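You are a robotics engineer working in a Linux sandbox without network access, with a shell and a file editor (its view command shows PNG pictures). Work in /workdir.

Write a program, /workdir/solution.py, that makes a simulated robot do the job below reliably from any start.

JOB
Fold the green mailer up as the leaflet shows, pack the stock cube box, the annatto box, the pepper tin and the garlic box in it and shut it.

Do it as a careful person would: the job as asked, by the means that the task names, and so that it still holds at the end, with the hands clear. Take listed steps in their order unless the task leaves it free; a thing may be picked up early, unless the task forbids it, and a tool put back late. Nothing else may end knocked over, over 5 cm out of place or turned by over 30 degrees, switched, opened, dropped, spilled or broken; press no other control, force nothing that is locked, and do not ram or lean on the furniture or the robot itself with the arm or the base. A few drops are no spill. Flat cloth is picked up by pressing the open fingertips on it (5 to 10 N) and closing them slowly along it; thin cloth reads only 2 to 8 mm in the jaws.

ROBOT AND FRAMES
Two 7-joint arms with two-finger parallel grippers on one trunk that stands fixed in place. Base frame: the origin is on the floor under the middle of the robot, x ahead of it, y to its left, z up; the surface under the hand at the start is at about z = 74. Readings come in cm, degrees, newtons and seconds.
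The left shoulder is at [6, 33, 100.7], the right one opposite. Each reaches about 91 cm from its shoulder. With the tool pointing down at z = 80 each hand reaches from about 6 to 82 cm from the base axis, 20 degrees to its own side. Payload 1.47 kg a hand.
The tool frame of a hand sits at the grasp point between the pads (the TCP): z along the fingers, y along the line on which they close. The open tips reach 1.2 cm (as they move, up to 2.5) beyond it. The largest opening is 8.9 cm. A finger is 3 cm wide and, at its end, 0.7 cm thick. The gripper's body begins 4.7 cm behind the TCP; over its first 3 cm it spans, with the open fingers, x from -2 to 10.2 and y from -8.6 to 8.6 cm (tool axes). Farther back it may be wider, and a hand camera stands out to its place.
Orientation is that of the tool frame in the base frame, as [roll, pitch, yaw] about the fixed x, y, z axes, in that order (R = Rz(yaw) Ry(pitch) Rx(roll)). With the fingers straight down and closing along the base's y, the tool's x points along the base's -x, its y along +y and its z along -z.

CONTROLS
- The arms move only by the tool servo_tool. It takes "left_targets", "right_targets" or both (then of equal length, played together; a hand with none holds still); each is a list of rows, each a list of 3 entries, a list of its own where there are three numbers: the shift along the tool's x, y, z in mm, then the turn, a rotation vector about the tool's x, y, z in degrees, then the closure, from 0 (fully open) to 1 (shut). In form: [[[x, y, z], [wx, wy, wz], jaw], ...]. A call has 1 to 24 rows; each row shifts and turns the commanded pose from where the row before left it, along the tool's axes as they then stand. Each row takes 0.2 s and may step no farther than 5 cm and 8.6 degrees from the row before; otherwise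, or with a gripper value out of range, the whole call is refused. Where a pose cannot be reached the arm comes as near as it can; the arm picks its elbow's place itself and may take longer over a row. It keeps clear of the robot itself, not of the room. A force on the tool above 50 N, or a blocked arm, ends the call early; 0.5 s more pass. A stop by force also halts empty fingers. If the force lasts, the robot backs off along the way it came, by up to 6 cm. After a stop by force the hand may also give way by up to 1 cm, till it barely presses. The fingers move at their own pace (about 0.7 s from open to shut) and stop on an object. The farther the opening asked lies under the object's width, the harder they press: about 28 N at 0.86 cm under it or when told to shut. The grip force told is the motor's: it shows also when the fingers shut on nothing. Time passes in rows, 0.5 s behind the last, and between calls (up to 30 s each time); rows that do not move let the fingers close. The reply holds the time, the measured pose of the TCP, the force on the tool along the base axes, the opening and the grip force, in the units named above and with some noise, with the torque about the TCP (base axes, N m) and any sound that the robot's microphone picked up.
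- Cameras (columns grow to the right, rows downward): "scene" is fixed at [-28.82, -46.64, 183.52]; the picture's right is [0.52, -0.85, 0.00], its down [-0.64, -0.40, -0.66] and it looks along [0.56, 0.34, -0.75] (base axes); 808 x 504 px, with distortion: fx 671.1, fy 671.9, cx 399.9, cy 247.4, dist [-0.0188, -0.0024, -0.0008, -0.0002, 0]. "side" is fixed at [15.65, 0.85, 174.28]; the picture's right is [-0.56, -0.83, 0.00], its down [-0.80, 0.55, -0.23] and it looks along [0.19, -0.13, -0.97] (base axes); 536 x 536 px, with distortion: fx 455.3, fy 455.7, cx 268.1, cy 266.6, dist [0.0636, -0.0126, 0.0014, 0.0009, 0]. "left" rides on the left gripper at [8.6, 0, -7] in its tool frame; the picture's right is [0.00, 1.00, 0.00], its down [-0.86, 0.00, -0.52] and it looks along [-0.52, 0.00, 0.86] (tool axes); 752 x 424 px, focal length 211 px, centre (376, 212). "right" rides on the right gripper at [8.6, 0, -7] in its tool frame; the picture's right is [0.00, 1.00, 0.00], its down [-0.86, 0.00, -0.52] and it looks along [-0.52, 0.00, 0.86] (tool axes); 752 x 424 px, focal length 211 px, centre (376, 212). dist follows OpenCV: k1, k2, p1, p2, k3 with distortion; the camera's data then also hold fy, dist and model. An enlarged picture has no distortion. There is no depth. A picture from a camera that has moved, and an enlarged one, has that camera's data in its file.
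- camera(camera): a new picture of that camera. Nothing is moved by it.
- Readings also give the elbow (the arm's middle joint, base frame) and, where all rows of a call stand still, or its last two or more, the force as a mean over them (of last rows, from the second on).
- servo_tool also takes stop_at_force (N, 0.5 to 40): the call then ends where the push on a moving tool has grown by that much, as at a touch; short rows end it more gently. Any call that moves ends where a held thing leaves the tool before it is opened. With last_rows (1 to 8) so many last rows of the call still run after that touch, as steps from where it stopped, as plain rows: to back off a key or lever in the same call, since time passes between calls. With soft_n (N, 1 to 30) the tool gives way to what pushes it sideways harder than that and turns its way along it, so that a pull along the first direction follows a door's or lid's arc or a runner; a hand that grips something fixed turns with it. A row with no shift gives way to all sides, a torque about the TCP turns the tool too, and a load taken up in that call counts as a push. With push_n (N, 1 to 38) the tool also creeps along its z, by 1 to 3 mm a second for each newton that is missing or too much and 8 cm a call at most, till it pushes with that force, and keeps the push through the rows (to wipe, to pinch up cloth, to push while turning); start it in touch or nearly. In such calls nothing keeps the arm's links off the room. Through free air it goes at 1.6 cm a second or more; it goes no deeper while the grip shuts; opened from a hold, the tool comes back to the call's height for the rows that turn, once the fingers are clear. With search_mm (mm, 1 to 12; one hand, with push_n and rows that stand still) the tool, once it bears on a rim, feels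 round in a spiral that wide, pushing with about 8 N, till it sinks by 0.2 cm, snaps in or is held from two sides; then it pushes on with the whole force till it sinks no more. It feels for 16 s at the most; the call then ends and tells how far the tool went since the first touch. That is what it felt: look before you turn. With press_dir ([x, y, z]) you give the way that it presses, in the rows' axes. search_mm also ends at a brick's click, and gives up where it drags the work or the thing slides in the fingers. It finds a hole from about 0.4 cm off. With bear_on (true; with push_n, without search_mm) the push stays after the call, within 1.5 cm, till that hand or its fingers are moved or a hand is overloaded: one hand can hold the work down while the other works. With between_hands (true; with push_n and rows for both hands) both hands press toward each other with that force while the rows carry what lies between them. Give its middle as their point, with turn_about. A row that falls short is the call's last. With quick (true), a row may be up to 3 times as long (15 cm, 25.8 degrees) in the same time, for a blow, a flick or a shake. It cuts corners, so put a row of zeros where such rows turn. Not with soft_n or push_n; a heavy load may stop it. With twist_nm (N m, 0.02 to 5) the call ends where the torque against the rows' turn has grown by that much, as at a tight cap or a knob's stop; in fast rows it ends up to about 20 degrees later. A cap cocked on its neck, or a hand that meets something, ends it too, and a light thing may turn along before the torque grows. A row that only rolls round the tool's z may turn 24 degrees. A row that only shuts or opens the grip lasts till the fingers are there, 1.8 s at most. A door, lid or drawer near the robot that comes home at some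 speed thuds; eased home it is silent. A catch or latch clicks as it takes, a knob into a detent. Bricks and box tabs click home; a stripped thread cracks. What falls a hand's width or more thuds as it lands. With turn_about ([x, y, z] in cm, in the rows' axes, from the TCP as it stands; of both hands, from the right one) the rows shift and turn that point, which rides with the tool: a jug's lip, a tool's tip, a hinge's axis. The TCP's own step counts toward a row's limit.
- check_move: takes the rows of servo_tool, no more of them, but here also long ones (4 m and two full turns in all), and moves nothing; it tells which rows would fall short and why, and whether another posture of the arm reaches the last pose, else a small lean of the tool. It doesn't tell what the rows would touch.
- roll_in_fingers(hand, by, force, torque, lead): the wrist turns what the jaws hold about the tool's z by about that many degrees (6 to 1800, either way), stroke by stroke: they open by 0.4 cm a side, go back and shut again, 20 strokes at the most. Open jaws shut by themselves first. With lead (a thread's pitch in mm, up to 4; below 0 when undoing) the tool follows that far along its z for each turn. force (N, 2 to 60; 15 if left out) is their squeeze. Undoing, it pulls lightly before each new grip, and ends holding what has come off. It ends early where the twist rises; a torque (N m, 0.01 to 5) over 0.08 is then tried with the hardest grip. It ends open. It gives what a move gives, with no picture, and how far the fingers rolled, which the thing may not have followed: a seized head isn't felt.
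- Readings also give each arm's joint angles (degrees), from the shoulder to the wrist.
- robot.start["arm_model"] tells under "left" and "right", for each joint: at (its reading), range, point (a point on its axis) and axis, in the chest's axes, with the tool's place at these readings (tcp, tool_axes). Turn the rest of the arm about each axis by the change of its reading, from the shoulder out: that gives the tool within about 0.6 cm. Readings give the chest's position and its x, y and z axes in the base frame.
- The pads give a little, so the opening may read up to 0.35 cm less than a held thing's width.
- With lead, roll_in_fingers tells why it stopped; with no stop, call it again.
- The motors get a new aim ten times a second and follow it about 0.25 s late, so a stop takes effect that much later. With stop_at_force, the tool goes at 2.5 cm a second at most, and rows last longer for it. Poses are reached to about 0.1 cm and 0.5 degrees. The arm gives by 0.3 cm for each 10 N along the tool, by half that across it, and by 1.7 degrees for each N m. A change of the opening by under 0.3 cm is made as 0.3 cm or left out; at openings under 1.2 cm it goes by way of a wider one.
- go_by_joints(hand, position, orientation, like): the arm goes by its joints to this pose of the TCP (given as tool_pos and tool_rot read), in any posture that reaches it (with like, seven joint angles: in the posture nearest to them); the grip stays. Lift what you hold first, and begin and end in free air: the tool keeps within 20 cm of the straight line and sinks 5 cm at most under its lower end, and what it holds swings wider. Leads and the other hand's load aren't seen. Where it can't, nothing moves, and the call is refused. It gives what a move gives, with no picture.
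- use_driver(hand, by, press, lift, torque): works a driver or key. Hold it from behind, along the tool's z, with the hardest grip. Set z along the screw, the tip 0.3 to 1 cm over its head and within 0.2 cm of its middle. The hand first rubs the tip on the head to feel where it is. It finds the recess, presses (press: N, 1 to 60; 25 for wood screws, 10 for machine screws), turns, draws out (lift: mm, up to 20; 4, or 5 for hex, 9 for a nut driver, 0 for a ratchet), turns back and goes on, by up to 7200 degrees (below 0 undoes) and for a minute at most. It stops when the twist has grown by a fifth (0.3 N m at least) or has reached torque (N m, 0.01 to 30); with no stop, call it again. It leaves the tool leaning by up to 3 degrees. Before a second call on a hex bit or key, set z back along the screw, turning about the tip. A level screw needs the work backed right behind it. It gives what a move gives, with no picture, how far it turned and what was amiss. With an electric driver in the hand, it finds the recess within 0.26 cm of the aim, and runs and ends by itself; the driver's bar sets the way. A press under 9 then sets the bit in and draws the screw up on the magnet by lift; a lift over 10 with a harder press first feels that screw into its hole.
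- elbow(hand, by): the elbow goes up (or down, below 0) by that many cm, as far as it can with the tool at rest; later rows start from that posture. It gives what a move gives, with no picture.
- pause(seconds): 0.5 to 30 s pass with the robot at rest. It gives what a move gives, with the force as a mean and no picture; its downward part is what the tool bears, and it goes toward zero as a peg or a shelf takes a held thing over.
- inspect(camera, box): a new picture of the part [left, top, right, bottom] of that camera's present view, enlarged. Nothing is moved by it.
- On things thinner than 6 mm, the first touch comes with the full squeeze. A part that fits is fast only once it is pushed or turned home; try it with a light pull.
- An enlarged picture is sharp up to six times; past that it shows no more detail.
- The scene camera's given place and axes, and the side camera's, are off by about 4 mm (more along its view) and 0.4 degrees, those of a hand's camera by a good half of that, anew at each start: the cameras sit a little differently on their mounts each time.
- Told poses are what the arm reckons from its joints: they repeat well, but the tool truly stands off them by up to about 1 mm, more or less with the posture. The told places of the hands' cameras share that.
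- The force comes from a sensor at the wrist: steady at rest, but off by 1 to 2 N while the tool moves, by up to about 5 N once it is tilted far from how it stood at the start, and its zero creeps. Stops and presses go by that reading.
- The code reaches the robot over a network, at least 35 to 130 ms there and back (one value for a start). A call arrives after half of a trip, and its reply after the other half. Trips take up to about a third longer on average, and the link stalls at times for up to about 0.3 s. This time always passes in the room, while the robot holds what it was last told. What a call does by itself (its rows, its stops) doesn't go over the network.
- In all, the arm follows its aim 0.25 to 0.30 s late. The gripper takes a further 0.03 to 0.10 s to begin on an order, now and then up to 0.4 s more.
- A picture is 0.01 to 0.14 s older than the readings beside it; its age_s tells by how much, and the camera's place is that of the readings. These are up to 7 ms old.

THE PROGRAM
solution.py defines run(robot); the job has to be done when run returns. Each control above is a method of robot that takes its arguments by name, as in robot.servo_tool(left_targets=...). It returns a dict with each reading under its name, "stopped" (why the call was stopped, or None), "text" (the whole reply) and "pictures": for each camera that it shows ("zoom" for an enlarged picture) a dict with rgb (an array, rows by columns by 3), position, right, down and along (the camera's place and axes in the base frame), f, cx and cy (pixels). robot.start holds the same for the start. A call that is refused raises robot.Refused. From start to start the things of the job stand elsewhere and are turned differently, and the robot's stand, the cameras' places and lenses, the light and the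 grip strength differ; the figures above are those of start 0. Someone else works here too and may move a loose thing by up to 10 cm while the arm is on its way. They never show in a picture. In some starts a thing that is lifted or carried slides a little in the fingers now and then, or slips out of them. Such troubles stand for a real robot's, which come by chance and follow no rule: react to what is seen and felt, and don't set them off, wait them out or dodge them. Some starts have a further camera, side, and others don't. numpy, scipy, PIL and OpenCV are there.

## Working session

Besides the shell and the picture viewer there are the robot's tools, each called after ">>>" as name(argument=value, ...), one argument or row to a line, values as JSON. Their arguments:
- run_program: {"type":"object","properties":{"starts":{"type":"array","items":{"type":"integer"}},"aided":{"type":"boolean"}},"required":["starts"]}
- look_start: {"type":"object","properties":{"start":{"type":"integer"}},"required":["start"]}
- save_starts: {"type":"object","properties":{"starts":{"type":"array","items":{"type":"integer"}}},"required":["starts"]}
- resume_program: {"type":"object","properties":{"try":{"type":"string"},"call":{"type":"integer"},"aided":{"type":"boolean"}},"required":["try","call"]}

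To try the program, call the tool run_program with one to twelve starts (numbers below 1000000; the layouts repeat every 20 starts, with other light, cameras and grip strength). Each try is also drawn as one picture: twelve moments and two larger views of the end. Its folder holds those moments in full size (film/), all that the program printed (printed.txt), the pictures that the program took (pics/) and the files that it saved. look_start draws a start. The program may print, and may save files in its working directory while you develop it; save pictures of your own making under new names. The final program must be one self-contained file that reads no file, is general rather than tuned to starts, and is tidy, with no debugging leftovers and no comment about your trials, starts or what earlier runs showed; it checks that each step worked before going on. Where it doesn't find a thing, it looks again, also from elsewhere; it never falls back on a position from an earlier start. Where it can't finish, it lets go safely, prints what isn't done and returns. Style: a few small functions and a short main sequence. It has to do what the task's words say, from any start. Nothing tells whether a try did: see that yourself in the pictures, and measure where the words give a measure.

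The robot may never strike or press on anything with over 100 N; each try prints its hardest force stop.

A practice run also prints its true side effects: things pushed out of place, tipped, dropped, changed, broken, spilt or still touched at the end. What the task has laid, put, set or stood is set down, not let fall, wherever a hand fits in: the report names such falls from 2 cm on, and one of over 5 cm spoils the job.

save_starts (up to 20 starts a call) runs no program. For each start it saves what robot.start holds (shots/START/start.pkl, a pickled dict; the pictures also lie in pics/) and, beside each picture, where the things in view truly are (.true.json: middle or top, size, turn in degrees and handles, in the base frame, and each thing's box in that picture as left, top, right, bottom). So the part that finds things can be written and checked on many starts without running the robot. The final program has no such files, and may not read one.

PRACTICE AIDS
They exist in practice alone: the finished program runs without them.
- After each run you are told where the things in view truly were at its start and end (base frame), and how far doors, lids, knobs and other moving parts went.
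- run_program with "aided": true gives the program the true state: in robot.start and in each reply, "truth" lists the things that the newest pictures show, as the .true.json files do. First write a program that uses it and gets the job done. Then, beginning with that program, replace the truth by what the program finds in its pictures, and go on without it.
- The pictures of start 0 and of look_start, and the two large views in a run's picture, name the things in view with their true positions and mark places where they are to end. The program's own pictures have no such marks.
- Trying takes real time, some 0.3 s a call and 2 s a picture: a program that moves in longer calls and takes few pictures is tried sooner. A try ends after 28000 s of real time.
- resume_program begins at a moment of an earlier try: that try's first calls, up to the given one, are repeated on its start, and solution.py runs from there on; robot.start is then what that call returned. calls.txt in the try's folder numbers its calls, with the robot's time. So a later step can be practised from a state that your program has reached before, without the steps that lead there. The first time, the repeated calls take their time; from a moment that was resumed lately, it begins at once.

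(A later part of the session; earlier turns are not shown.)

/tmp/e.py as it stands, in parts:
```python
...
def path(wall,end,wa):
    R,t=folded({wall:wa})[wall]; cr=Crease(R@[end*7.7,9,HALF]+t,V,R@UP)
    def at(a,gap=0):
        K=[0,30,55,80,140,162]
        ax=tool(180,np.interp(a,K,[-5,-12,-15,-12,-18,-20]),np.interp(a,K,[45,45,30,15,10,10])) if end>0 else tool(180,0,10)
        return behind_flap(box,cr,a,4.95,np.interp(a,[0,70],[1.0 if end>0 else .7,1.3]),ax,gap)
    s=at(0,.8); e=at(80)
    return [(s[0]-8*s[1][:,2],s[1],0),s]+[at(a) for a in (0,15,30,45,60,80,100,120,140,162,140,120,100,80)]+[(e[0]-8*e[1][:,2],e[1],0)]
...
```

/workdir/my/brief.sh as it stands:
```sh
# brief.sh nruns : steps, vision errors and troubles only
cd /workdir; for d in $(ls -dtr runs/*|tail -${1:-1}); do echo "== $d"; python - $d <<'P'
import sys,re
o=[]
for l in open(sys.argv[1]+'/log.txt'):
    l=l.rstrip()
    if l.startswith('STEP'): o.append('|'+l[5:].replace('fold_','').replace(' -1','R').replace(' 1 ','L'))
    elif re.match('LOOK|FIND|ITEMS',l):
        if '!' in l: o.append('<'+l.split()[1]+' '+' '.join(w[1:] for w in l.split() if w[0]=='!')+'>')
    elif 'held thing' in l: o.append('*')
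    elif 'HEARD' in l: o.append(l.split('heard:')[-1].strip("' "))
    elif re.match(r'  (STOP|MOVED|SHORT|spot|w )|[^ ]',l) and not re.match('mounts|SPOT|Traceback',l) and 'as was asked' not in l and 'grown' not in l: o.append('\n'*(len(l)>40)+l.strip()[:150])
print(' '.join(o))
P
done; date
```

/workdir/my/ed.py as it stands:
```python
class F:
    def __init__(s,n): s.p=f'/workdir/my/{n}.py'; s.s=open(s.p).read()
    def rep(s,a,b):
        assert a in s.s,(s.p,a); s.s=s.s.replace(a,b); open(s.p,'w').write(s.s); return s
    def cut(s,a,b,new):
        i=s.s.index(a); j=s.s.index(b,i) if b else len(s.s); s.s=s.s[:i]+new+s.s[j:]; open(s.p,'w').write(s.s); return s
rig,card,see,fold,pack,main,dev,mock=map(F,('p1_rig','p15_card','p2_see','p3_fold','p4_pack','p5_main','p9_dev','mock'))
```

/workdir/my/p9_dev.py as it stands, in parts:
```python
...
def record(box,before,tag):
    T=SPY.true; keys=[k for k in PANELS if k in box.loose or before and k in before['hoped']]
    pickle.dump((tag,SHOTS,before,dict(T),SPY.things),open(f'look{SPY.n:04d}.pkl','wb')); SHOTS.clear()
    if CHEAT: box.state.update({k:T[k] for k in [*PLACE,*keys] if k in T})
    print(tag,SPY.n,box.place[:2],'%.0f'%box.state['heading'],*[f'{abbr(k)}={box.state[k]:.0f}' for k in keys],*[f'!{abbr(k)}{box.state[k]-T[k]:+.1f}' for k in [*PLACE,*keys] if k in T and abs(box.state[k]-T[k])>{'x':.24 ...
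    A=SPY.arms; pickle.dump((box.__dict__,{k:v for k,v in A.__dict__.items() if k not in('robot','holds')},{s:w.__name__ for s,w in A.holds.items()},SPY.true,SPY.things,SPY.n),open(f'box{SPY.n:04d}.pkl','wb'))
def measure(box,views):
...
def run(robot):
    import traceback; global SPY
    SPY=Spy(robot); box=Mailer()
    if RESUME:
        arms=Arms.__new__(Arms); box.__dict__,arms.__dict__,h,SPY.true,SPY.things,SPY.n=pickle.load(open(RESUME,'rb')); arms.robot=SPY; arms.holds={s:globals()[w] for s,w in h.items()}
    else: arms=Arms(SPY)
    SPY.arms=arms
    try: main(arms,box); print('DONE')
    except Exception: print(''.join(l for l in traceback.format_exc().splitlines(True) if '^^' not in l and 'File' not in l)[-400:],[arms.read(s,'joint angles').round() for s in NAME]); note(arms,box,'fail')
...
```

>>> run_program(
  starts=[21,22,23,26,27,28,30,33],
  aided=true,
)

```text
start 21: the program ran to its end; ended at 658 s after 313 calls; force stops 0; side effects: mailer right front ear is still touched; mailer right back ear is still touched; picture: runs/065_start21/film.png
truly, at the start (base frame, cm): green mailer middle [31.7, 15.5, 74.1], turned -80.0 degrees; stock cube box middle [37.3, -19.4, 75.8], turned -75.0 degrees; green mailer inside top [32.1, 15.5, 74.3], turned -80.0 degrees; annatto box middle [43.9, -17.2, 75.8], turned -82.0 degrees; pepper tin middle [50.9, -16.5, 75.8], turned -76.0 degrees; garlic box middle [57.6, -14.3, 75.8], turned -80.0 degrees; seasoning board middle [48.1, -16.7, 75.6], turned -78.0 degrees; green mailer back wall middle [39.9, 17.0, 74.1], turned to -0.0 degrees (shut 90.0, open 0.0); green mailer lid middle [47.9, 18.4, 74.1], turned to -0.0 degrees (shut 90.0, open 0.0); green mailer right lid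 wing middle [49.8, 8.3, 74.1], turned to 0.0 degrees (shut 90.0, open 0.0); green mailer right back ear middle [41.8, 5.8, 74.1], turned to 0.0 degrees (shut 90.0, open 0.0); green mailer tuck flap middle [55.6, 19.9, 74.1], turned to -0.0 degrees (shut 90.0, open 0.0); green mailer left lid wing middle [46.1, 28.6, 74.1], turned to 0.0 degrees (shut 90.0, open 0.0); green mailer left back ear middle [37.7, 28.1, 74.1], turned to 0.0 degrees (shut 90.0, open 0.0); green mailer right outer wall middle [34.0, 3.4, 74.1], turned to -0.0 degrees (shut 90.0, open 0.0); green mailer right inner wall middle [35.1, -2.9, 74.1], turned to 0.0 degrees (shut 90.0, open 0.0)
truly, at the end (base frame, cm): green mailer middle [42.8, 17.4, 74.2], turned -75.0 degrees; stock cube box middle [37.3, -19.4, 75.8], turned -75.0 degrees; green mailer inside top [43.2, 17.5, 74.3], turned -75.0 degrees; annatto box middle [43.9, -17.2, 75.8], turned -82.0 degrees; pepper tin middle [50.9, -16.5, 75.8], turned -76.0 degrees; garlic box middle [57.6, -14.3, 75.8], turned -80.0 degrees; green mailer right front ear middle [41.9, 7.9, 77.1], turned to 90.0 degrees (shut 90.0, open 0.0); green mailer left wall top middle [40.6, 26.1, 80.1], turned to 69.7 degrees (shut 90.0, open 0.0); green mailer right back ear middle [48.2, 9.5, 77.0], turned to 90.0 degrees (shut 90.0, open 0.0); green mailer right outer wall middle [45.9, 5.6, 74.2], turned to 0.7 degrees (shut 90.0, open 0.0); green mailer left inner wall middle [40.7, 25.7, 77.3], turned to 108.5 degrees (shut 90.0, open 0.0); green mailer left outer wall middle [40.5, 26.5, 77.1], turned to 89.8 degrees (shut 90.0, open 0.0); green mailer left lid wing middle [45.9, 28.9, 85.2], turned to 0.0 degrees (shut 90.0, open 0.0); green mailer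 left front ear middle [37.4, 25.3, 77.1], turned to 89.5 degrees (shut 90.0, open 0.0); green mailer right wall top middle [46.7, 2.4, 74.2], turned to 0.4 degrees (shut 90.0, open 0.0); green mailer left back ear middle [43.7, 26.9, 77.0], turned to 89.5 degrees (shut 90.0, open 0.0)
truly, parts that move: green mailer back wall turns from 90 (shut) to 0 (open) degrees: -0 at the start, -0.1 to 145.7 on the way, 86.5 at the end; green mailer lid turns from 90 (shut) to 0 (open) degrees: -0 at the start, -0.1 to 7.3 on the way, 1.1 at the end; green mailer right lid wing turns from 90 (shut) to 0 (open) degrees: 0 at the start, 0 to 0.5 on the way, 0.4 at the end; green mailer right back ear turns from 90 (shut) to 0 (open) degrees: 0 at the start, -22.2 to 152 on the way, 90 at the end; green mailer tuck flap turns from 90 (shut) to 0 (open) degrees: -0 at the start, -0 to 1.4 on the way, 1.2 at the end; green mailer left lid wing turns from 90 (shut) to 0 (open) degrees: 0 at the start, 0 to 0.5 on the way, 0 at the end; green mailer left back ear turns from 90 (shut) to 0 (open) degrees: 0 at the start, -9.7 to 155 on the way, 89.5 at the end; green mailer right outer wall turns from 90 (shut) to 0 (open) degrees: -0 at the start, -2 to 9 on the way, 0.7 at the end

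start 22: the program ran to its end; ended at 1037 s after 495 calls; force stops 0; side effects: none; picture: runs/065_start22/film.png
truly, at the start (base frame, cm): green mailer middle [34.2, 19.3, 74.1], turned -113.0 degrees; stock cube box middle [34.1, -14.6, 75.8], turned -110.0 degrees; green mailer inside top [34.5, 19.1, 74.3], turned -113.0 degrees; annatto box middle [40.8, -16.6, 75.8], turned -117.0 degrees; pepper tin middle [46.9, -20.2, 75.8], turned -111.0 degrees; garlic box middle [53.6, -22.2, 75.8], turned -115.0 degrees; seasoning board middle [44.5, -18.7, 75.6], turned -113.0 degrees; green mailer lid middle [49.3, 12.9, 74.1], turned to -0.0 degrees (shut 90.0, open 0.0); green mailer back wall middle [41.8, 16.1, 74.1], turned to -0.0 degrees (shut 90.0, open 0.0); green mailer right lid wing middle [45.4, 3.4, 74.1], turned to 0.0 degrees (shut 90.0, open 0.0); green mailer right back ear middle [37.3, 5.6, 74.1], turned to 0.0 degrees (shut 90.0, open 0.0); green mailer tuck flap middle [56.5, 9.9, 74.1], turned to -0.0 degrees (shut 90.0, open 0.0); green mailer left lid wing middle [53.4, 22.4, 74.1], turned to 0.0 degrees (shut 90.0, open 0.0); green mailer left back ear middle [46.1, 26.6, 74.1], turned to 0.0 degrees (shut 90.0, open 0.0); green mailer right outer wall middle [29.4, 8.0, 74.1], turned to -0.0 degrees (shut 90.0, open 0.0); green mailer right wall top middle [28.2, 5.0, 74.1], turned to 0.0 degrees (shut 90.0, open 0.0)
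truly, at the end (base frame, cm): green mailer middle [37.0, 19.3, 74.1], turned -73.0 degrees; stock cube box middle [45.2, -3.4, 74.8], turned 18.0 degrees; green mailer inside top [37.4, 19.4, 74.3], turned -73.0 degrees; annatto box middle [40.8, -16.6, 75.8], turned -117.0 degrees; pepper tin middle [46.9, -20.2, 75.8], turned -111.0 degrees; garlic box middle [53.6, -22.2, 75.8], turned -115.0 degrees; green mailer right outer wall middle [39.8, 10.4, 77.1], turned to 89.6 degrees (shut 90.0, open 0.0); green mailer right wall top middle [39.7, 10.7, 80.0], turned to 83.0 degrees (shut 90.0, open 0.0); seasoning board middle [44.5, -18.7, 75.6], turned -113.0 degrees; green mailer right inner wall middle [39.6, 11.1, 77.2], turned to 96.3 degrees (shut 90.0, open 0.0); green mailer right lid wing middle [42.7, 12.6, 85.3], turned to 93.0 degrees (shut 90.0, open 0.0); green mailer left lid wing middle [37.9, 28.0, 85.3], turned to 94.8 degrees (shut 90.0, open 0.0); green mailer tuck flap middle [42.5, 21.0, 93.0], turned to 0.5 degrees (shut 90.0, open 0.0); green mailer front wall middle [31.8, 17.7, 77.0], turned to 89.6 degrees (shut 90.0, open 0.0); green mailer back wall middle [42.1, 20.9, 77.1], turned to 89.9 degrees (shut 90.0, open 0.0); green mailer left wall top middle [34.3, 27.9, 80.0], turned to 80.9 degrees (shut 90.0, open 0.0)
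truly, parts that move: green mailer lid turns from 90 (shut) to 0 (open) degrees: -0 at the start, -7.8 to 7.2 on the way, -1.3 at the end; green mailer back wall turns from 90 (shut) to 0 (open) degrees: -0 at the start, -0 to 145.7 on the way, 89.9 at the end; green mailer right lid wing turns from 90 (shut) to 0 (open) degrees: 0 at the start, 0 to 156.6 on the way, 93 at the end; green mailer right back ear turns from 90 (shut) to 0 (open) degrees: 0 at the start, -22.1 to 151.2 on the way, 89.5 at the end; green mailer tuck flap turns from 90 (shut) to 0 (open) degrees: -0 at the start, -0 to 1.4 on the way, 0.5 at the end; green mailer left lid wing turns from 90 (shut) to 0 (open) degrees: 0 at the start, 0 to 159.5 on the way, 94.8 at the end; green mailer left back ear turns from 90 (shut) to 0 (open) degrees: 0 at the start, -9.5 to 154.1 on the way, 89.5 at the end; green mailer right outer wall turns from 90 (shut) to 0 (open) degrees: -0 at the start, -2 to 90.4 on the way, 89.6 at the end

start 23: the program ran to its end; ended at 968 s after 470 calls; force stops 0; side effects: none; picture: runs/065_start23/film.png
truly, at the start (base frame, cm): green mailer middle [36.6, 24.4, 74.1], turned -100.0 degrees; stock cube box middle [62.3, -10.6, 75.8], turned 130.0 degrees; green mailer inside top [37.0, 24.3, 74.3], turned -100.0 degrees; annatto box middle [57.1, -15.4, 75.8], turned 123.0 degrees; pepper tin middle [51.0, -18.9, 75.8], turned 129.0 degrees; garlic box middle [45.9, -23.7, 75.8], turned 125.0 degrees; seasoning board middle [53.5, -17.6, 75.6], turned 127.0 degrees; green mailer back wall middle [44.7, 22.9, 74.1], turned to -0.0 degrees (shut 90.0, open 0.0); green mailer lid middle [52.7, 21.5, 74.1], turned to -0.0 degrees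 (shut 90.0, open 0.0); green mailer left back ear middle [46.6, 34.1, 74.1], turned to 0.0 degrees (shut 90.0, open 0.0); green mailer right back ear middle [42.6, 11.8, 74.1], turned to 0.0 degrees (shut 90.0, open 0.0); green mailer left lid wing middle [54.6, 31.6, 74.1], turned to 0.0 degrees (shut 90.0, open 0.0); green mailer right lid wing middle [51.0, 11.3, 74.1], turned to 0.0 degrees (shut 90.0, open 0.0); green mailer left outer wall middle [38.7, 36.4, 74.1], turned to -0.0 degrees (shut 90.0, open 0.0); green mailer right outer wall middle [34.4, 12.3, 74.1], turned to -0.0 degrees (shut 90.0, open 0.0); green mailer tuck flap middle [60.4, 20.1, 74.1], turned to -0.0 degrees (shut 90.0, open 0.0)
truly, at the end (base frame, cm): green mailer middle [39.3, 22.5, 74.1], turned -70.0 degrees; stock cube box middle [47.6, 0.1, 74.8], turned -160.0 degrees; green mailer inside top [39.6, 22.6, 74.3], turned -70.0 degrees; annatto box middle [57.1, -15.4, 75.8], turned 123.0 degrees; pepper tin middle [51.0, -18.9, 75.8], turned 129.0 degrees; garlic box middle [45.9, -23.7, 75.8], turned 125.0 degrees; green mailer right outer wall middle [42.5, 13.7, 77.1], turned to 89.6 degrees (shut 90.0, open 0.0); green mailer right front ear middle [39.5, 13.0, 76.9], turned to 89.5 degrees (shut 90.0, open 0.0); green mailer right wall top middle [42.3, 14.0, 80.0], turned to 81.8 degrees (shut 90.0, open 0.0); green mailer right inner wall middle [42.2, 14.4, 77.2], turned to 97.5 degrees (shut 90.0, open 0.0); green mailer right back ear middle [45.2, 15.1, 76.9], turned to 89.5 degrees (shut 90.0, open 0.0); green mailer right lid wing middle [45.2, 16.0, 85.3], turned to 92.3 degrees (shut 90.0, open 0.0); seasoning board middle [53.5, -17.6, 75.6], turned 127.0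 degrees; green mailer left lid wing middle [39.7, 31.2, 85.3], turned to 94.1 degrees (shut 90.0, open 0.0); green mailer tuck flap middle [44.6, 24.4, 93.0], turned to 0.7 degrees (shut 90.0, open 0.0); green mailer front wall middle [34.2, 20.7, 77.0], turned to 89.6 degrees (shut 90.0, open 0.0)
truly, parts that move: green mailer back wall turns from 90 (shut) to 0 (open) degrees: -0 at the start, -0.1 to 145.9 on the way, 89.9 at the end; green mailer lid turns from 90 (shut) to 0 (open) degrees: -0 at the start, -6.5 to 7.2 on the way, -1 at the end; green mailer left back ear turns from 90 (shut) to 0 (open) degrees: 0 at the start, -9.9 to 154.1 on the way, 89.5 at the end; green mailer right back ear turns from 90 (shut) to 0 (open) degrees: 0 at the start, -22.6 to 150.1 on the way, 89.5 at the end; green mailer left lid wing turns from 90 (shut) to 0 (open) degrees: 0 at the start, 0 to 158.5 on the way, 94.1 at the end; green mailer right lid wing turns from 90 (shut) to 0 (open) degrees: 0 at the start, 0 to 155.6 on the way, 92.3 at the end; green mailer left outer wall turns from 90 (shut) to 0 (open) degrees: -0 at the start, -0 to 90.5 on the way, 89.6 at the end; green mailer right outer wall turns from 90 (shut) to 0 (open) degrees: -0 at the start, -0.2 to 90.4 on the way, 89.6 at the end

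start 26: the program ran to its end; ended at 973 s after 470 calls; force stops 0; side effects: none; picture: runs/065_start26/film.png
truly, at the start (base frame, cm): green mailer middle [34.9, 15.5, 74.1], turned -74.0 degrees; stock cube box middle [34.7, -19.9, 75.8], turned -130.0 degrees; green mailer inside top [35.3, 15.6, 74.3], turned -74.0 degrees; annatto box middle [40.3, -24.1, 75.8], turned -137.0 degrees; pepper tin middle [44.9, -29.5, 75.8], turned -131.0 degrees; garlic box middle [50.6, -33.7, 75.8], turned -135.0 degrees; seasoning board middle [43.1, -27.3, 75.6], turned -133.0 degrees; green mailer right outer wall middle [38.4, 3.7, 74.1], turned to -0.0 degrees (shut 90.0, open 0.0); green mailer right back ear middle [45.9, 6.8, 74.1], turned to 0.0 degrees (shut 90.0, open 0.0); green mailer right wall top middle [39.3, 0.6, 74.1], turned to 0.0 degrees (shut 90.0, open 0.0); green mailer back wall middle [42.9, 17.8, 74.1], turned to -0.0 degrees (shut 90.0, open 0.0); green mailer right front ear middle [30.3, 2.3, 74.1], turned to -0.0 degrees (shut 90.0, open 0.0); green mailer right inner wall middle [40.2, -2.5, 74.1], turned to 0.0 degrees (shut 90.0, open 0.0); green mailer front wall middle [27.0, 13.1, 74.1], turned to -0.0 degrees (shut 90.0, open 0.0); green mailer right lid wing middle [53.7, 10.2, 74.1], turned to 0.0 degrees (shut 90.0, open 0.0); green mailer lid middle [50.7, 20.1, 74.1], turned to -0.0 degrees (shut 90.0, open 0.0)
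truly, at the end (base frame, cm): green mailer middle [37.5, 13.6, 74.1], turned -79.0 degrees; stock cube box middle [42.9, -9.7, 74.8], turned 11.0 degrees; green mailer inside top [37.9, 13.7, 74.3], turned -79.0 degrees; annatto box middle [40.3, -24.1, 75.8], turned -137.0 degrees; pepper tin middle [44.9, -29.5, 75.8], turned -131.0 degrees; garlic box middle [50.6, -33.7, 75.8], turned -135.0 degrees; green mailer right outer wall middle [39.4, 4.5, 77.1], turned to 89.6 degrees (shut 90.0, open 0.0); green mailer right front ear middle [36.3, 4.2, 76.9], turned to 89.5 degrees (shut 90.0, open 0.0); green mailer right wall top middle [39.3, 4.8, 80.0], turned to 81.9 degrees (shut 90.0, open 0.0); green mailer right back ear middle [42.3, 5.4, 76.9], turned to 89.5 degrees (shut 90.0, open 0.0); green mailer right inner wall middle [39.2, 5.2, 77.2], turned to 97.3 degrees (shut 90.0, open 0.0); seasoning board middle [43.1, -27.3, 75.6], turned -133.0 degrees; green mailer right lid wing middle [42.5, 6.4, 85.3], turned to 94.8 degrees (shut 90.0, open 0.0); green mailer left lid wing middle [39.3, 22.2, 85.3], turned to 94.8 degrees (shut 90.0, open 0.0); green mailer tuck flap middle [43.1, 14.8, 93.0], turned to 0.5 degrees (shut 90.0, open 0.0); green mailer front wall middle [32.2, 12.6, 77.0], turned to 89.6 degrees (shut 90.0, open 0.0)
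truly, parts that move: green mailer right outer wall turns from 90 (shut) to 0 (open) degrees: -0 at the start, -1.3 to 90.4 on the way, 89.6 at the end; green mailer right back ear turns from 90 (shut) to 0 (open) degrees: 0 at the start, -22.1 to 151.7 on the way, 89.5 at the end; green mailer right wall top turns from 90 (shut) to 0 (open) degrees: 0 at the start, -0.4 to 99.2 on the way, 81.9 at the end; green mailer back wall turns from 90 (shut) to 0 (open) degrees: -0 at the start, -0.1 to 145.7 on the way, 89.9 at the end; green mailer right front ear turns from 90 (shut) to 0 (open) degrees: -0 at the start, -7.5 to 153.2 on the way, 89.5 at the end; green mailer right inner wall turns from 90 (shut) to 0 (open) degrees: 0 at the start, 0 to 109.7 on the way, 97.3 at the end; green mailer front wall turns from 90 (shut) to 0 (open) degrees: -0 at the start, -0 to 140 on the way, 89.6 at the end; green mailer right lid wing turns from 90 (shut) to 0 (open) degrees: 0 at the start, -1.1 to 160 on the way, 94.8 at the end

start 27: the program ran to its end; ended at 1159 s after 555 calls; force stops 0; side effects: none; picture: runs/065_start27/film.png
truly, at the start (base frame, cm): green mailer middle [35.0, 20.9, 74.1], turned -98.0 degrees; stock cube box middle [60.5, -0.8, 75.8], turned 166.0 degrees; green mailer inside top [35.4, 20.9, 74.3], turned -98.0 degrees; annatto box middle [59.2, -7.8, 75.8], turned 159.0 degrees; pepper tin middle [56.4, -14.2, 75.8], turned 165.0 degrees; garlic box middle [55.2, -21.2, 75.8], turned 161.0 degrees; green mailer back wall middle [43.2, 19.7, 74.1], turned to -0.0 degrees (shut 90.0, open 0.0); green mailer left back ear middle [44.7, 31.0, 74.1], turned to 0.0 degrees (shut 90.0, open 0.0); green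 mailer lid middle [51.3, 18.6, 74.1], turned to -0.0 degrees (shut 90.0, open 0.0); green mailer left outer wall middle [36.8, 33.1, 74.1], turned to -0.0 degrees (shut 90.0, open 0.0); green mailer right back ear middle [41.5, 8.5, 74.1], turned to 0.0 degrees (shut 90.0, open 0.0); green mailer left lid wing middle [52.8, 28.8, 74.1], turned to 0.0 degrees (shut 90.0, open 0.0); green mailer front wall middle [26.8, 22.1, 74.1], turned to -0.0 degrees (shut 90.0, open 0.0); green mailer left wall top middle [37.2, 36.3, 74.1], turned to 0.0 degrees (shut 90.0, open 0.0); green mailer right outer wall middle [33.3, 8.8, 74.1], turned to -0.0 degrees (shut 90.0, open 0.0); green mailer right lid wing middle [49.9, 8.4, 74.1], turned to 0.0 degrees (shut 90.0, open 0.0)
truly, at the end (base frame, cm): green mailer middle [35.2, 5.6, 74.1], turned -94.0 degrees; stock cube box middle [39.2, -17.8, 74.8], turned -175.0 degrees; green mailer inside top [35.6, 5.5, 74.3], turned -94.0 degrees; annatto box middle [59.2, -7.8, 75.8], turned 159.0 degrees; pepper tin middle [56.4, -14.2, 75.8], turned 165.0 degrees; garlic box middle [55.2, -21.2, 75.8], turned 161.0 degrees; green mailer right back ear middle [37.7, -3.6, 76.9], turned to 89.5 degrees (shut 90.0, open 0.0); green mailer right outer wall middle [34.6, -3.8, 77.1], turned to 89.6 degrees (shut 90.0, open 0.0); green mailer right wall top middle [34.7, -3.4, 80.0], turned to 84.5 degrees (shut 90.0, open 0.0); green mailer right inner wall middle [34.7, -3.1, 77.2], turned to 95.6 degrees (shut 90.0, open 0.0); green mailer right front ear middle [31.6, -3.2, 76.9], turned to 89.5 degrees (shut 90.0, open 0.0); green mailer right lid wing middle [37.9, -2.8, 85.2], turned to 91.3 degrees (shut 90.0, open 0.0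); seasoning board middle [57.6, -11.7, 75.6], turned 163.0 degrees; green mailer back wall middle [40.6, 5.2, 77.1], turned to 90.1 degrees (shut 90.0, open 0.0); green mailer left lid wing middle [38.9, 13.4, 85.2], turned to 94.7 degrees (shut 90.0, open 0.0); green mailer lid middle [40.5, 5.2, 85.2], turned to 0.9 degrees (shut 90.0, open 0.0)
truly, parts that move: green mailer back wall turns from 90 (shut) to 0 (open) degrees: -0 at the start, -0.1 to 145.7 on the way, 90.1 at the end; green mailer left back ear turns from 90 (shut) to 0 (open) degrees: 0 at the start, -9.6 to 152.3 on the way, 89.5 at the end; green mailer lid turns from 90 (shut) to 0 (open) degrees: -0 at the start, -6.3 to 7.4 on the way, 0.9 at the end; green mailer left outer wall turns from 90 (shut) to 0 (open) degrees: -0 at the start, -0.2 to 90.5 on the way, 89.6 at the end; green mailer right back ear turns from 90 (shut) to 0 (open) degrees: 0 at the start, -22.2 to 152.4 on the way, 89.5 at the end; green mailer left lid wing turns from 90 (shut) to 0 (open) degrees: 0 at the start, -0.1 to 159.5 on the way, 94.7 at the end; green mailer front wall turns from 90 (shut) to 0 (open) degrees: -0 at the start, -0.2 to 140.3 on the way, 89.5 at the end; green mailer left wall top turns from 90 (shut) to 0 (open) degrees: 0 at the start, 0 to 90.4 on the way, 81.6 at the end

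start 28: the program ran to its end; ended at 990 s after 468 calls; force stops 0; side effects: none; picture: runs/065_start28/film.png
truly, at the start (base frame, cm): green mailer middle [29.2, 11.3, 74.1], turned -83.0 degrees; stock cube box middle [41.2, -21.4, 75.8], turned 167.0 degrees; green mailer inside top [29.6, 11.3, 74.3], turned -83.0 degrees; annatto box middle [40.1, -28.4, 75.8], turned 160.0 degrees; pepper tin middle [37.4, -34.9, 75.8], turned 166.0 degrees; garlic box middle [36.3, -41.9, 75.8], turned 162.0 degrees; green mailer right lid wing middle [46.8, 3.1, 74.1], turned to 0.0 degrees (shut 90.0, open 0.0); green mailer right back ear middle [38.7, 1.0, 74.1], turned to 0.0 degrees (shut 90.0, open 0.0); green mailer lid middle [45.5, 13.3, 74.1], turned to -0.0 degrees (shut 90.0, open 0.0); green mailer tuck flap middle [53.2, 14.3, 74.1], turned to -0.0 degrees (shut 90.0, open 0.0); mailer leaflet middle [75.1, 7.2, 87.3], turned -99.0 degrees; seasoning board middle [38.6, -32.3, 75.6], turned 164.0 degrees; green mailer back wall middle [37.4, 12.3, 74.1], turned to -0.0 degrees (shut 90.0, open 0.0); green mailer right wall top middle [31.1, -4.1, 74.1], turned to 0.0 degrees (shut 90.0, open 0.0); green mailer right outer wall middle [30.7, -0.9, 74.1], turned to -0.0 degrees (shut 90.0, open 0.0); green mailer right inner wall middle [31.5, -7.2, 74.1], turned to 0.0 degrees (shut 90.0, open 0.0)
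truly, at the end (base frame, cm): green mailer middle [31.9, 11.3, 74.1], turned -81.0 degrees; stock cube box middle [35.9, -12.4, 74.8], turned -171.0 degrees; green mailer inside top [32.3, 11.4, 74.3], turned -81.0 degrees; annatto box middle [40.1, -28.4, 75.8], turned 160.0 degrees; pepper tin middle [37.4, -34.9, 75.8], turned 166.0 degrees; garlic box middle [36.3, -41.9, 75.8], turned 162.0 degrees; green mailer right outer wall middle [33.3, 2.1, 77.1], turned to 89.6 degrees (shut 90.0, open 0.0); green mailer right front ear middle [30.3, 2.0, 76.9], turned to 89.5 degrees (shut 90.0, open 0.0); green mailer right wall top middle [33.3, 2.4, 80.0], turned to 82.7 degrees (shut 90.0, open 0.0); green mailer right inner wall middle [33.2, 2.8, 77.2], turned to 96.6 degrees (shut 90.0, open 0.0); green mailer right back ear middle [36.3, 2.9, 76.9], turned to 89.5 degrees (shut 90.0, open 0.0); green mailer right lid wing middle [36.5, 3.9, 85.3], turned to 94.3 degrees (shut 90.0, open 0.0); green mailer left lid wing middle [34.1, 19.8, 85.3], turned to 94.8 degrees (shut 90.0, open 0.0); seasoning board middle [38.6, -32.3, 75.6], turned 164.0 degrees; green mailer tuck flap middle [37.6, 12.2, 93.0], turned to 0.6 degrees (shut 90.0, open 0.0); green mailer front wall middle [26.6, 10.5, 77.0], turned to 89.6 degrees (shut 90.0, open 0.0)
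truly, parts that move: green mailer right lid wing turns from 90 (shut) to 0 (open) degrees: 0 at the start, 0 to 158.7 on the way, 94.3 at the end; green mailer right back ear turns from 90 (shut) to 0 (open) degrees: 0 at the start, -23.4 to 151.6 on the way, 89.5 at the end; green mailer lid turns from 90 (shut) to 0 (open) degrees: -0 at the start, -7.1 to 7.8 on the way, -1.3 at the end; green mailer tuck flap turns from 90 (shut) to 0 (open) degrees: -0 at the start, -0 to 1.3 on the way, 0.6 at the end; green mailer back wall turns from 90 (shut) to 0 (open) degrees: -0 at the start, -0.1 to 146.2 on the way, 89.9 at the end; green mailer right wall top turns from 90 (shut) to 0 (open) degrees: 0 at the start, -0.5 to 99.2 on the way, 82.7 at the end; green mailer right outer wall turns from 90 (shut) to 0 (open) degrees: -0 at the start, -1.4 to 90.4 on the way, 89.6 at the end; green mailer right inner wall turns from 90 (shut) to 0 (open) degrees: 0 at the start, 0 to 109 on the way, 96.6 at the end

start 30: the program ran to its end; ended at 959 s after 474 calls; force stops 0; side effects: none; picture: runs/065_start30/film.png
truly, at the start (base frame, cm): green mailer middle [42.3, 17.2, 74.1], turned -73.0 degrees; stock cube box middle [68.7, -8.8, 75.8], turned 99.0 degrees; green mailer inside top [42.7, 17.3, 74.3], turned -73.0 degrees; annatto box middle [61.8, -10.3, 75.8], turned 92.0 degrees; pepper tin middle [54.8, -10.2, 75.8], turned 98.0 degrees; garlic box middle [47.9, -11.7, 75.8], turned 94.0 degrees; green mailer left back ear middle [46.9, 30.4, 74.1], turned to 0.0 degrees (shut 90.0, open 0.0); green mailer left outer wall middle [38.8, 28.9, 74.1], turned to -0.0 degrees (shut 90.0, open 0.0); green mailer back wall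 middle [50.3, 19.5, 74.1], turned to -0.0 degrees (shut 90.0, open 0.0); green mailer left wall top middle [37.9, 32.0, 74.1], turned to 0.0 degrees (shut 90.0, open 0.0); green mailer left lid wing middle [55.2, 31.8, 74.1], turned to 0.0 degrees (shut 90.0, open 0.0); green mailer left inner wall middle [37.0, 35.1, 74.1], turned to 0.0 degrees (shut 90.0, open 0.0); green mailer lid middle [58.1, 21.9, 74.1], turned to -0.0 degrees (shut 90.0, open 0.0); green mailer left front ear middle [31.2, 25.7, 74.1], turned to -0.0 degrees (shut 90.0, open 0.0); green mailer front wall middle [34.4, 14.8, 74.1], turned to 0.0 degrees (shut 90.0, open 0.0); green mailer tuck flap middle [65.5, 24.1, 74.1], turned to -0.0 degrees (shut 90.0, open 0.0)
truly, at the end (base frame, cm): green mailer middle [44.3, 23.8, 74.1], turned -71.0 degrees; stock cube box middle [53.0, 1.6, 74.8], turned 19.0 degrees; green mailer inside top [44.6, 23.9, 74.3], turned -71.0 degrees; annatto box middle [61.8, -10.3, 75.8], turned 92.0 degrees; pepper tin middle [54.8, -10.2, 75.8], turned 98.0 degrees; garlic box middle [47.9, -11.7, 75.8], turned 94.0 degrees; seasoning board middle [57.6, -10.3, 75.6], turned 96.0 degrees; green mailer right outer wall middle [47.3, 14.9, 77.1], turned to 89.6 degrees (shut 90.0, open 0.0); green mailer right front ear middle [44.3, 14.2, 76.9], turned to 89.5 degrees (shut 90.0, open 0.0); green mailer right wall top middle [47.2, 15.2, 80.0], turned to 81.9 degrees (shut 90.0, open 0.0); green mailer right back ear middle [50.1, 16.2, 76.9], turned to 89.5 degrees (shut 90.0, open 0.0); green mailer right inner wall middle [47.1, 15.6, 77.2], turned to 97.5 degrees (shut 90.0, open 0.0); green mailer right lid wing middle [50.2, 17.3, 85.3], turned to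 94.3 degrees (shut 90.0, open 0.0); green mailer left lid wing middle [44.9, 32.5, 85.3], turned to 94.6 degrees (shut 90.0, open 0.0); green mailer front wall middle [39.1, 22.0, 77.0], turned to 89.6 degrees (shut 90.0, open 0.0); green mailer back wall middle [49.4, 25.5, 77.1], turned to 89.8 degrees (shut 90.0, open 0.0)
truly, parts that move: green mailer left back ear turns from 90 (shut) to 0 (open) degrees: 0 at the start, -8.9 to 153 on the way, 89.5 at the end; green mailer left outer wall turns from 90 (shut) to 0 (open) degrees: -0 at the start, -0.1 to 90.5 on the way, 89.5 at the end; green mailer back wall turns from 90 (shut) to 0 (open) degrees: -0 at the start, -0.1 to 145.3 on the way, 89.8 at the end; green mailer left wall top turns from 90 (shut) to 0 (open) degrees: 0 at the start, 0 to 90.8 on the way, 84.4 at the end; green mailer left lid wing turns from 90 (shut) to 0 (open) degrees: 0 at the start, 0 to 159.1 on the way, 94.6 at the end; green mailer left inner wall turns from 90 (shut) to 0 (open) degrees: 0 at the start, 0 to 108.2 on the way, 94.9 at the end; green mailer lid turns from 90 (shut) to 0 (open) degrees: -0 at the start, -7.6 to 6.9 on the way, -1.3 at the end; green mailer left front ear turns from 90 (shut) to 0 (open) degrees: -0 at the start, -7 to 153.3 on the way, 89.5 at the end

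start 33: the program ran to its end; ended at 972 s after 449 calls; force stops 0; side effects: none; picture: runs/065_start33/film.png
truly, at the start (base frame, cm): green mailer middle [40.0, 17.2, 74.1], turned -57.0 degrees; stock cube box middle [37.3, -14.8, 75.8], turned -102.0 degrees; green mailer inside top [40.3, 17.4, 74.3], turned -57.0 degrees; annatto box middle [44.3, -15.9, 75.8], turned -109.0 degrees; pepper tin middle [50.8, -18.5, 75.8], turned -103.0 degrees; garlic box middle [57.8, -19.6, 75.8], turned -107.0 degrees; seasoning board middle [48.2, -17.4, 75.6], turned -105.0 degrees; green mailer right outer wall middle [46.7, 7.0, 74.1], turned to -0.0 degrees (shut 90.0, open 0.0); green mailer right back ear middle [53.0, 12.2, 74.1], turned to 0.0 degrees (shut 90.0, open 0.0); green mailer back wall middle [47.0, 21.8, 74.1], turned to -0.0 degrees (shut 90.0, open 0.0); green mailer right wall top middle [48.5, 4.3, 74.1], turned to 0.0 degrees (shut 90.0, open 0.0); green mailer right front ear middle [39.4, 3.3, 74.1], turned to -0.0 degrees (shut 90.0, open 0.0); green mailer front wall middle [33.1, 12.7, 74.1], turned to 0.0 degrees (shut 90.0, open 0.0); green mailer right inner wall middle [50.2, 1.6, 74.1], turned to 0.0 degrees (shut 90.0, open 0.0); green mailer right lid wing middle [59.5, 17.6, 74.1], turned to 0.0 degrees (shut 90.0, open 0.0); green mailer lid middle [53.8, 26.2, 74.1], turned to -0.0 degrees (shut 90.0, open 0.0)
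truly, at the end (base frame, cm): green mailer middle [43.9, 18.1, 74.1], turned -76.0 degrees; stock cube box middle [50.2, -5.2, 74.8], turned 14.0 degrees; green mailer inside top [44.3, 18.2, 74.3], turned -76.0 degrees; annatto box middle [44.3, -15.9, 75.8], turned -109.0 degrees; pepper tin middle [50.8, -18.5, 75.8], turned -103.0 degrees; garlic box middle [57.8, -19.6, 75.8], turned -107.0 degrees; seasoning board middle [48.2, -17.4, 75.6], turned -105.0 degrees; green mailer right outer wall middle [46.1, 9.0, 77.1], turned to 89.6 degrees (shut 90.0, open 0.0); green mailer right front ear middle [43.1, 8.6, 76.9], turned to 89.5 degrees (shut 90.0, open 0.0); green mailer right wall top middle [46.0, 9.3, 80.0], turned to 82.3 degrees (shut 90.0, open 0.0); green mailer right inner wall middle [46.0, 9.7, 77.2], turned to 96.9 degrees (shut 90.0, open 0.0); green mailer right back ear middle [49.0, 10.0, 76.9], turned to 89.5 degrees (shut 90.0, open 0.0); green mailer right lid wing middle [49.1, 11.0, 85.3], turned to 93.5 degrees (shut 90.0, open 0.0); green mailer left lid wing middle [45.3, 26.7, 85.3], turned to 94.5 degrees (shut 90.0, open 0.0); green mailer front wall middle [38.6, 16.8, 77.0], turned to 89.6 degrees (shut 90.0, open 0.0); green mailer back wall middle [49.2, 19.3, 77.1], turned to 89.9 degrees (shut 90.0, open 0.0)
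truly, parts that move: green mailer right outer wall turns from 90 (shut) to 0 (open) degrees: -0 at the start, -1.4 to 90.4 on the way, 89.6 at the end; green mailer right back ear turns from 90 (shut) to 0 (open) degrees: 0 at the start, -22.7 to 151 on the way, 89.5 at the end; green mailer back wall turns from 90 (shut) to 0 (open) degrees: -0 at the start, -0.1 to 145.9 on the way, 89.9 at the end; green mailer right wall top turns from 90 (shut) to 0 (open) degrees: 0 at the start, -0.4 to 99 on the way, 82.3 at the end; green mailer right front ear turns from 90 (shut) to 0 (open) degrees: -0 at the start, -7.9 to 153.1 on the way, 89.5 at the end; green mailer front wall turns from 90 (shut) to 0 (open) degrees: 0 at the start, 0 to 140.2 on the way, 89.6 at the end; green mailer right inner wall turns from 90 (shut) to 0 (open) degrees: 0 at the start, 0 to 106.8 on the way, 96.9 at the end; green mailer right lid wing turns from 90 (shut) to 0 (open) degrees: 0 at the start, 0 to 157.3 on the way, 93.5 at the end
```

```bash
cd /workdir; sh my/brief.sh 8
```

```text
== runs/065_start21
|32 crease_walls |90 set_back * |132 shift_mailer 22 11 |162 earR front |187 earR back |202 nudge back * |239 earLfront * |276 earLback |291 roll_side 1 w 0.94 back (most recent call last): 
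<run_path>.Stuck: the tabs of the left wall do not click home
== runs/065_start30
|33 crease_walls |96 set_back * |139 shift_mailer 22 11 <148 back+2.6> |169 earR front <194 y+0.3> |194 earR back |209 nudge back * <246 lid-3.0> |246 earLfront * <268 back+3.1 lid-3.7> <283 back+3.6 lid-4.4> |283 earLback <298 back+2.6> |298 roll_side 1 w 0.95 click, click <322 back+2.6 lid-3.2> |322 roll_sideR <343 y+0.3> w 0.95 click, click <367 y+0.4 heading-1.3> |367 wingR <381 y+0.4 heading-1.4> |381 wing 1 <393 y+0.4> <416 x+0.3 heading+1.3 Lw+5.2> |428 put_in stock cube box 3 spot stock c 0.42 [-0.   0.3] -3 spot stock c 0.42 [-0.   0.3] -3 
Trying again: the stock cube box is not where it was spot stock c 0.42 [ 0.3 -0.2] -0 |451 put_in stock cube box 3 spot stock c 0.42 [ 0.3 -0.2] -0 <472 x+0.3> set 0.5 
_pickle.PicklingError: Can't pickle <class '<run_path>.Item'>: import of module '<run_path>' failed
== runs/065_start23
|34 crease_walls |94 set_back * |137 shift_mailer 22 11 |168 earR front |193 earR back |208 nudge back * |245 earLfront * |282 earLback |297 roll_side 1 w 0.92 click, click |321 roll_sideR w 0.92 click, click |366 wingR <380 y+0.3> |380 wing 1 <415 y-0.3> |427 put_in stock cube box 3 set 0.5 
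_pickle.PicklingError: Can't pickle <class '<run_path>.Item'>: import of module '<run_path>' failed
== runs/065_start26
|33 crease_walls |95 set_back * |138 shift_mailer 22 11 |168 earR front |193 earR back |208 nudge back * |245 earLfront * |282 earLback |297 roll_side 1 w 0.96 click, click |321 roll_sideR <342 heading-1.2> w 0.96 click, click <366 y+0.3 heading-1.5> |366 wingR <380 y+0.3 heading-1.4> |380 wing 1 <401 x+0.3> <415 x+0.3> |427 put_in stock cube box 3 <436 x+0.3> <468 x+0.3> set 0.5 
_pickle.PicklingError: Can't pickle <class '<run_path>.Item'>: import of module '<run_path>' failed
== runs/065_start33
spot seasoni 0.93 [ 0.5 -0.6] -1 |33 crease_walls |95 set_back * |138 shift_mailer 22 11 |169 earR front |194 earR back |209 nudge back * |246 earLfront * |283 earLback |298 roll_side 1 w 0.91 click, click |322 roll_sideR w 0.94 click, click |367 wingR |381 wing 1 <402 x+0.3> <416 x+0.3> |428 put_in stock cube box 3 <447 y-0.3> set 0.5 
_pickle.PicklingError: Can't pickle <class '<run_path>.Item'>: import of module '<run_path>' failed
== runs/065_start28
|34 crease_walls * |94 set_back * |136 shift_mailer 22 11 |166 earR front |191 earR back |206 nudge back * |243 earLfront * |280 earLback |295 roll_side 1 w 0.92 click, click |319 roll_sideR w 0.95 click, click |364 wingR |378 wing 1 <399 x+0.3> <413 x+0.3> <425 x+0.3> |425 put_in stock cube box 3 set 0.5 
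_pickle.PicklingError: Can't pickle <class '<run_path>.Item'>: import of module '<run_path>' failed
== runs/065_start22
|35 crease_walls |94 set_back * |136 shift_mailer 22 11 |167 earR front |192 earR back |207 nudge back * |244 earLfront * |281 earLback |296 roll_side 1 w 0.92 click, click <320 x+0.3> |320 roll_sideR w 0.95 click, click |365 wingR |379 wing 1 <414 x+0.2> |426 put_in stock cube box 3 * * spot stock c 0.42 [ 0.9 -0.1] 13 |475 put_in stock cube box 3 set 0.5 
_pickle.PicklingError: Can't pickle <class '<run_path>.Item'>: import of module '<run_path>' failed
== runs/065_start27
spot annatto 0.80 [-0.1  0. ] 7 |32 crease_walls 
Trying again: the edge slipped off the finger |74 crease_walls * |135 set_back * |178 shift_mailer 22 11 |230 earR front |255 earR back |270 nudge back * |306 earLfront * |343 earLback |358 roll_side 1 w 0.91 click, click |382 roll_sideR w 0.95 click, click <427 y+0.3 lid+3.4> |427 wingR <441 y+0.3> |441 wing 1 |488 put_in stock cube box 3 * * spot stock c 0.42 [-0.7  0. ] -0 |534 put_in stock cube box 3 
MOVED 547 mailer [36.9, 6.1, 6.0] [35.2, 5.6, -4.0] <553 x+0.2> set 0.5 
_pickle.PicklingError: Can't pickle <class '<run_path>.Item'>: import of module '<run_path>' failed
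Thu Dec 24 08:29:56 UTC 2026
```

```bash
cd /workdir; python - <<'E'
import sys; sys.path.insert(0,'my')
from ed import *
dev.rep("if k not in('robot','holds')}","if k not in('robot','holds','load')}").rep("arms.robot=SPY;","arms.robot=SPY; arms.load=None;")
E
sed -i "s/elif 'held thing' in l:/elif 'held thing' in l and 'Trying' in l: o.append('SLIP')\n    elif 'held thing' in l:/" my/brief.sh; sed -n '/STEP 291/,/Trace/p' runs/065_start21/log.txt | cut -c1-100; for r in 22 27; do sed -n '/put_in/,/Trace/p' runs/065_start$r/log.txt | cut -c1-100; done; grep -E "^  (down -|peel )" runs/065_start27/log.txt | head -8 | cut -c1-70
```

```text
STEP 291 roll_side 1
  behind Ro=9 Fr[0 1 3] M [-0.  -0.2  1.6] 0 9
  down Li=5 Ro=1 Lt=6 Fr[0 0 3]
  0 Lo=79 Fr[-1 -1  4] M [-0.2 -0.2  0.2] 0 
  0 Li=11 Lt=13 Lo=90 Fr[ 0 -1  4]
  2 Li=13 Lt=52 Lbe=92 Fr[ 0 -1  3]
  4 Lt=91 Li=19 Lo=88 Fl[1 0 2]
  6 Li=64 Fr[-1  0  2]
  0 Li=110 Lt=70 Lo=90 Lbe=90 Fl[ 0 -1  7]
  w 0.94
  pressed Fl[-7  4 23]
  pressed Li=109 Fl[-6  3 22]
  pressed Fl[-7  4 23]
back (most recent call last):
    try: main(arms,box); print('DONE')
    stage(arms, box, board, items)
    until(arms, box, {("inner", side): 90}, roll_side, side)
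    attempt(arms, box, step, *details)
    step(arms, box, *details)
    click_home(arms, box, side)
    raise Stuck(f"the tabs of the {NAME[side]} wall do not click home")
<run_path>.Stuck: the tabs of the left wall do not click home
 [array([   2.,  -13.,   12.,  157.,   -0.,   31., -152.]), array([  29.,   33.,   20.,  109.,  -23.
  fail
STEP 426 put_in stock cube box 3
SPOT [43.  18.4] 15 -> [37.2 19.2] 18 [-25.  23.] [-46. -40.]
LOOK 435 [43.1 18.2] 15 lid=-0
LOOK 448 [37.1 19.2] 18 lid=-1
SPOT [37.1 19.2] 18 -> [37.2 19.2] 18 [-25.  23.] [-46. -40.]
   grip 3.4 1.5
  STOP 463 stopped in row 8 (right hand): the held thing left the tool; the commanded 
Trying again: stopped in row 8 (right hand): the held thing left the tool; the commanded pose is now
LOOK 475 [37.1 19.3] 18 lid=-1
  spot stock c 0.42 [ 0.9 -0.1] 13
STEP 475 put_in stock cube box 3
SPOT [37.1 19.3] 18 -> [37.2 19.2] 18 [-25.  23.] [-46. -40.]
   grip 3.4 0.5
LOOK 493 [37.2 19.2] 18 lid=-0
set 0.5
 box, *details)
    look(arms, box)
    measure(box, views)
    record(box,before,'LOOK')
    A=SPY.arms; pickle.dump((box.__dict__,{k:v for k,v in A.__dict__.items() if k not in('robot','ho
_pickle.PicklingError: Can't pickle <class '<run_path>.Item'>: import of module '<run_path>' failed
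 [array([-14., -44.,   1., 143.,   0.,  81.,  94.]), array([  50.,   17.,  -11.,  138.,   -9.,   12.
  fail Lw=95
STEP 488 put_in stock cube box 3
SPOT [36.9  5.6] -2 -> [37.  6.] 6 [-28.  30.] [-35. -36.]
LOOK 497 [36.8  5.6] -2 lid=-0
LOOK 510 [36.9  6.2] 6 lid=-0
SPOT [36.9  6.2] 6 -> [37.  7.] 6 [-28.  29.] [-35. -37.]
   grip 3.38 1.4
  STOP 522 stopped in row 3 (right hand): the held thing left the tool; the commanded 
Trying again: stopped in row 3 (right hand): the held thing left the tool; the commanded pose is now
LOOK 534 [36.9  6.2] 6 lid=-0
  spot stock c 0.42 [-0.7  0. ] -0
STEP 534 put_in stock cube box 3
SPOT [36.9  6.2] 6 -> [37.  7.] 6 [-28.  29.] [-35. -37.]
   grip 3.38 1.4
  MOVED 547 mailer [36.9, 6.1, 6.0] [35.2, 5.6, -4.0]
LOOK 553 [35.4  5.5] -3 lid=2 !x+0.2
set 0.5
 box, *details)
    look(arms, box)
    measure(box, views)
    record(box,before,'LOOK')
    A=SPY.arms; pickle.dump((box.__dict__,{k:v for k,v in A.__dict__.items() if k not in('robot','ho
_pickle.PicklingError: Can't pickle <class '<run_path>.Item'>: import of module '<run_path>' failed
 [array([  9., -44.,   4., 143.,   3.,  81., 107.]), array([  26.,    2.,   -6.,  160.,  -39.,    5.
  fail Lw=95 lid=1
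  down -0.48 Fl[ 1 -1 22] Fr[ 0 -2  4]
  peel 1 r15.37 ex-4.9 Fl[ 1 -1 22] Fr[-3  0  5]
  peel 4 r14.85 ex-7.5 Fl[ 1 -1 22]
  down -0.49 Fl[-3  0 26] Fr[ 0 -1  4]
  peel -1 r16.39 ex1.0 Fl[-2  1 26] Fr[-9 -1  4]
  peel -0 r16.29 ex-2.0 Fl[-2  1 30] Fr[-5 -2  0]
  peel 2 r16.22 ex-0.9 back=3 Fl[-2  1 30] Fr[-7 -1  0] M [ 0.2 -0.2  
  peel 7 r16.22 ex-1.2 back=7 front=2 Fl[-1  1 30] Fr[-6 -1  0] M [ 0.
```

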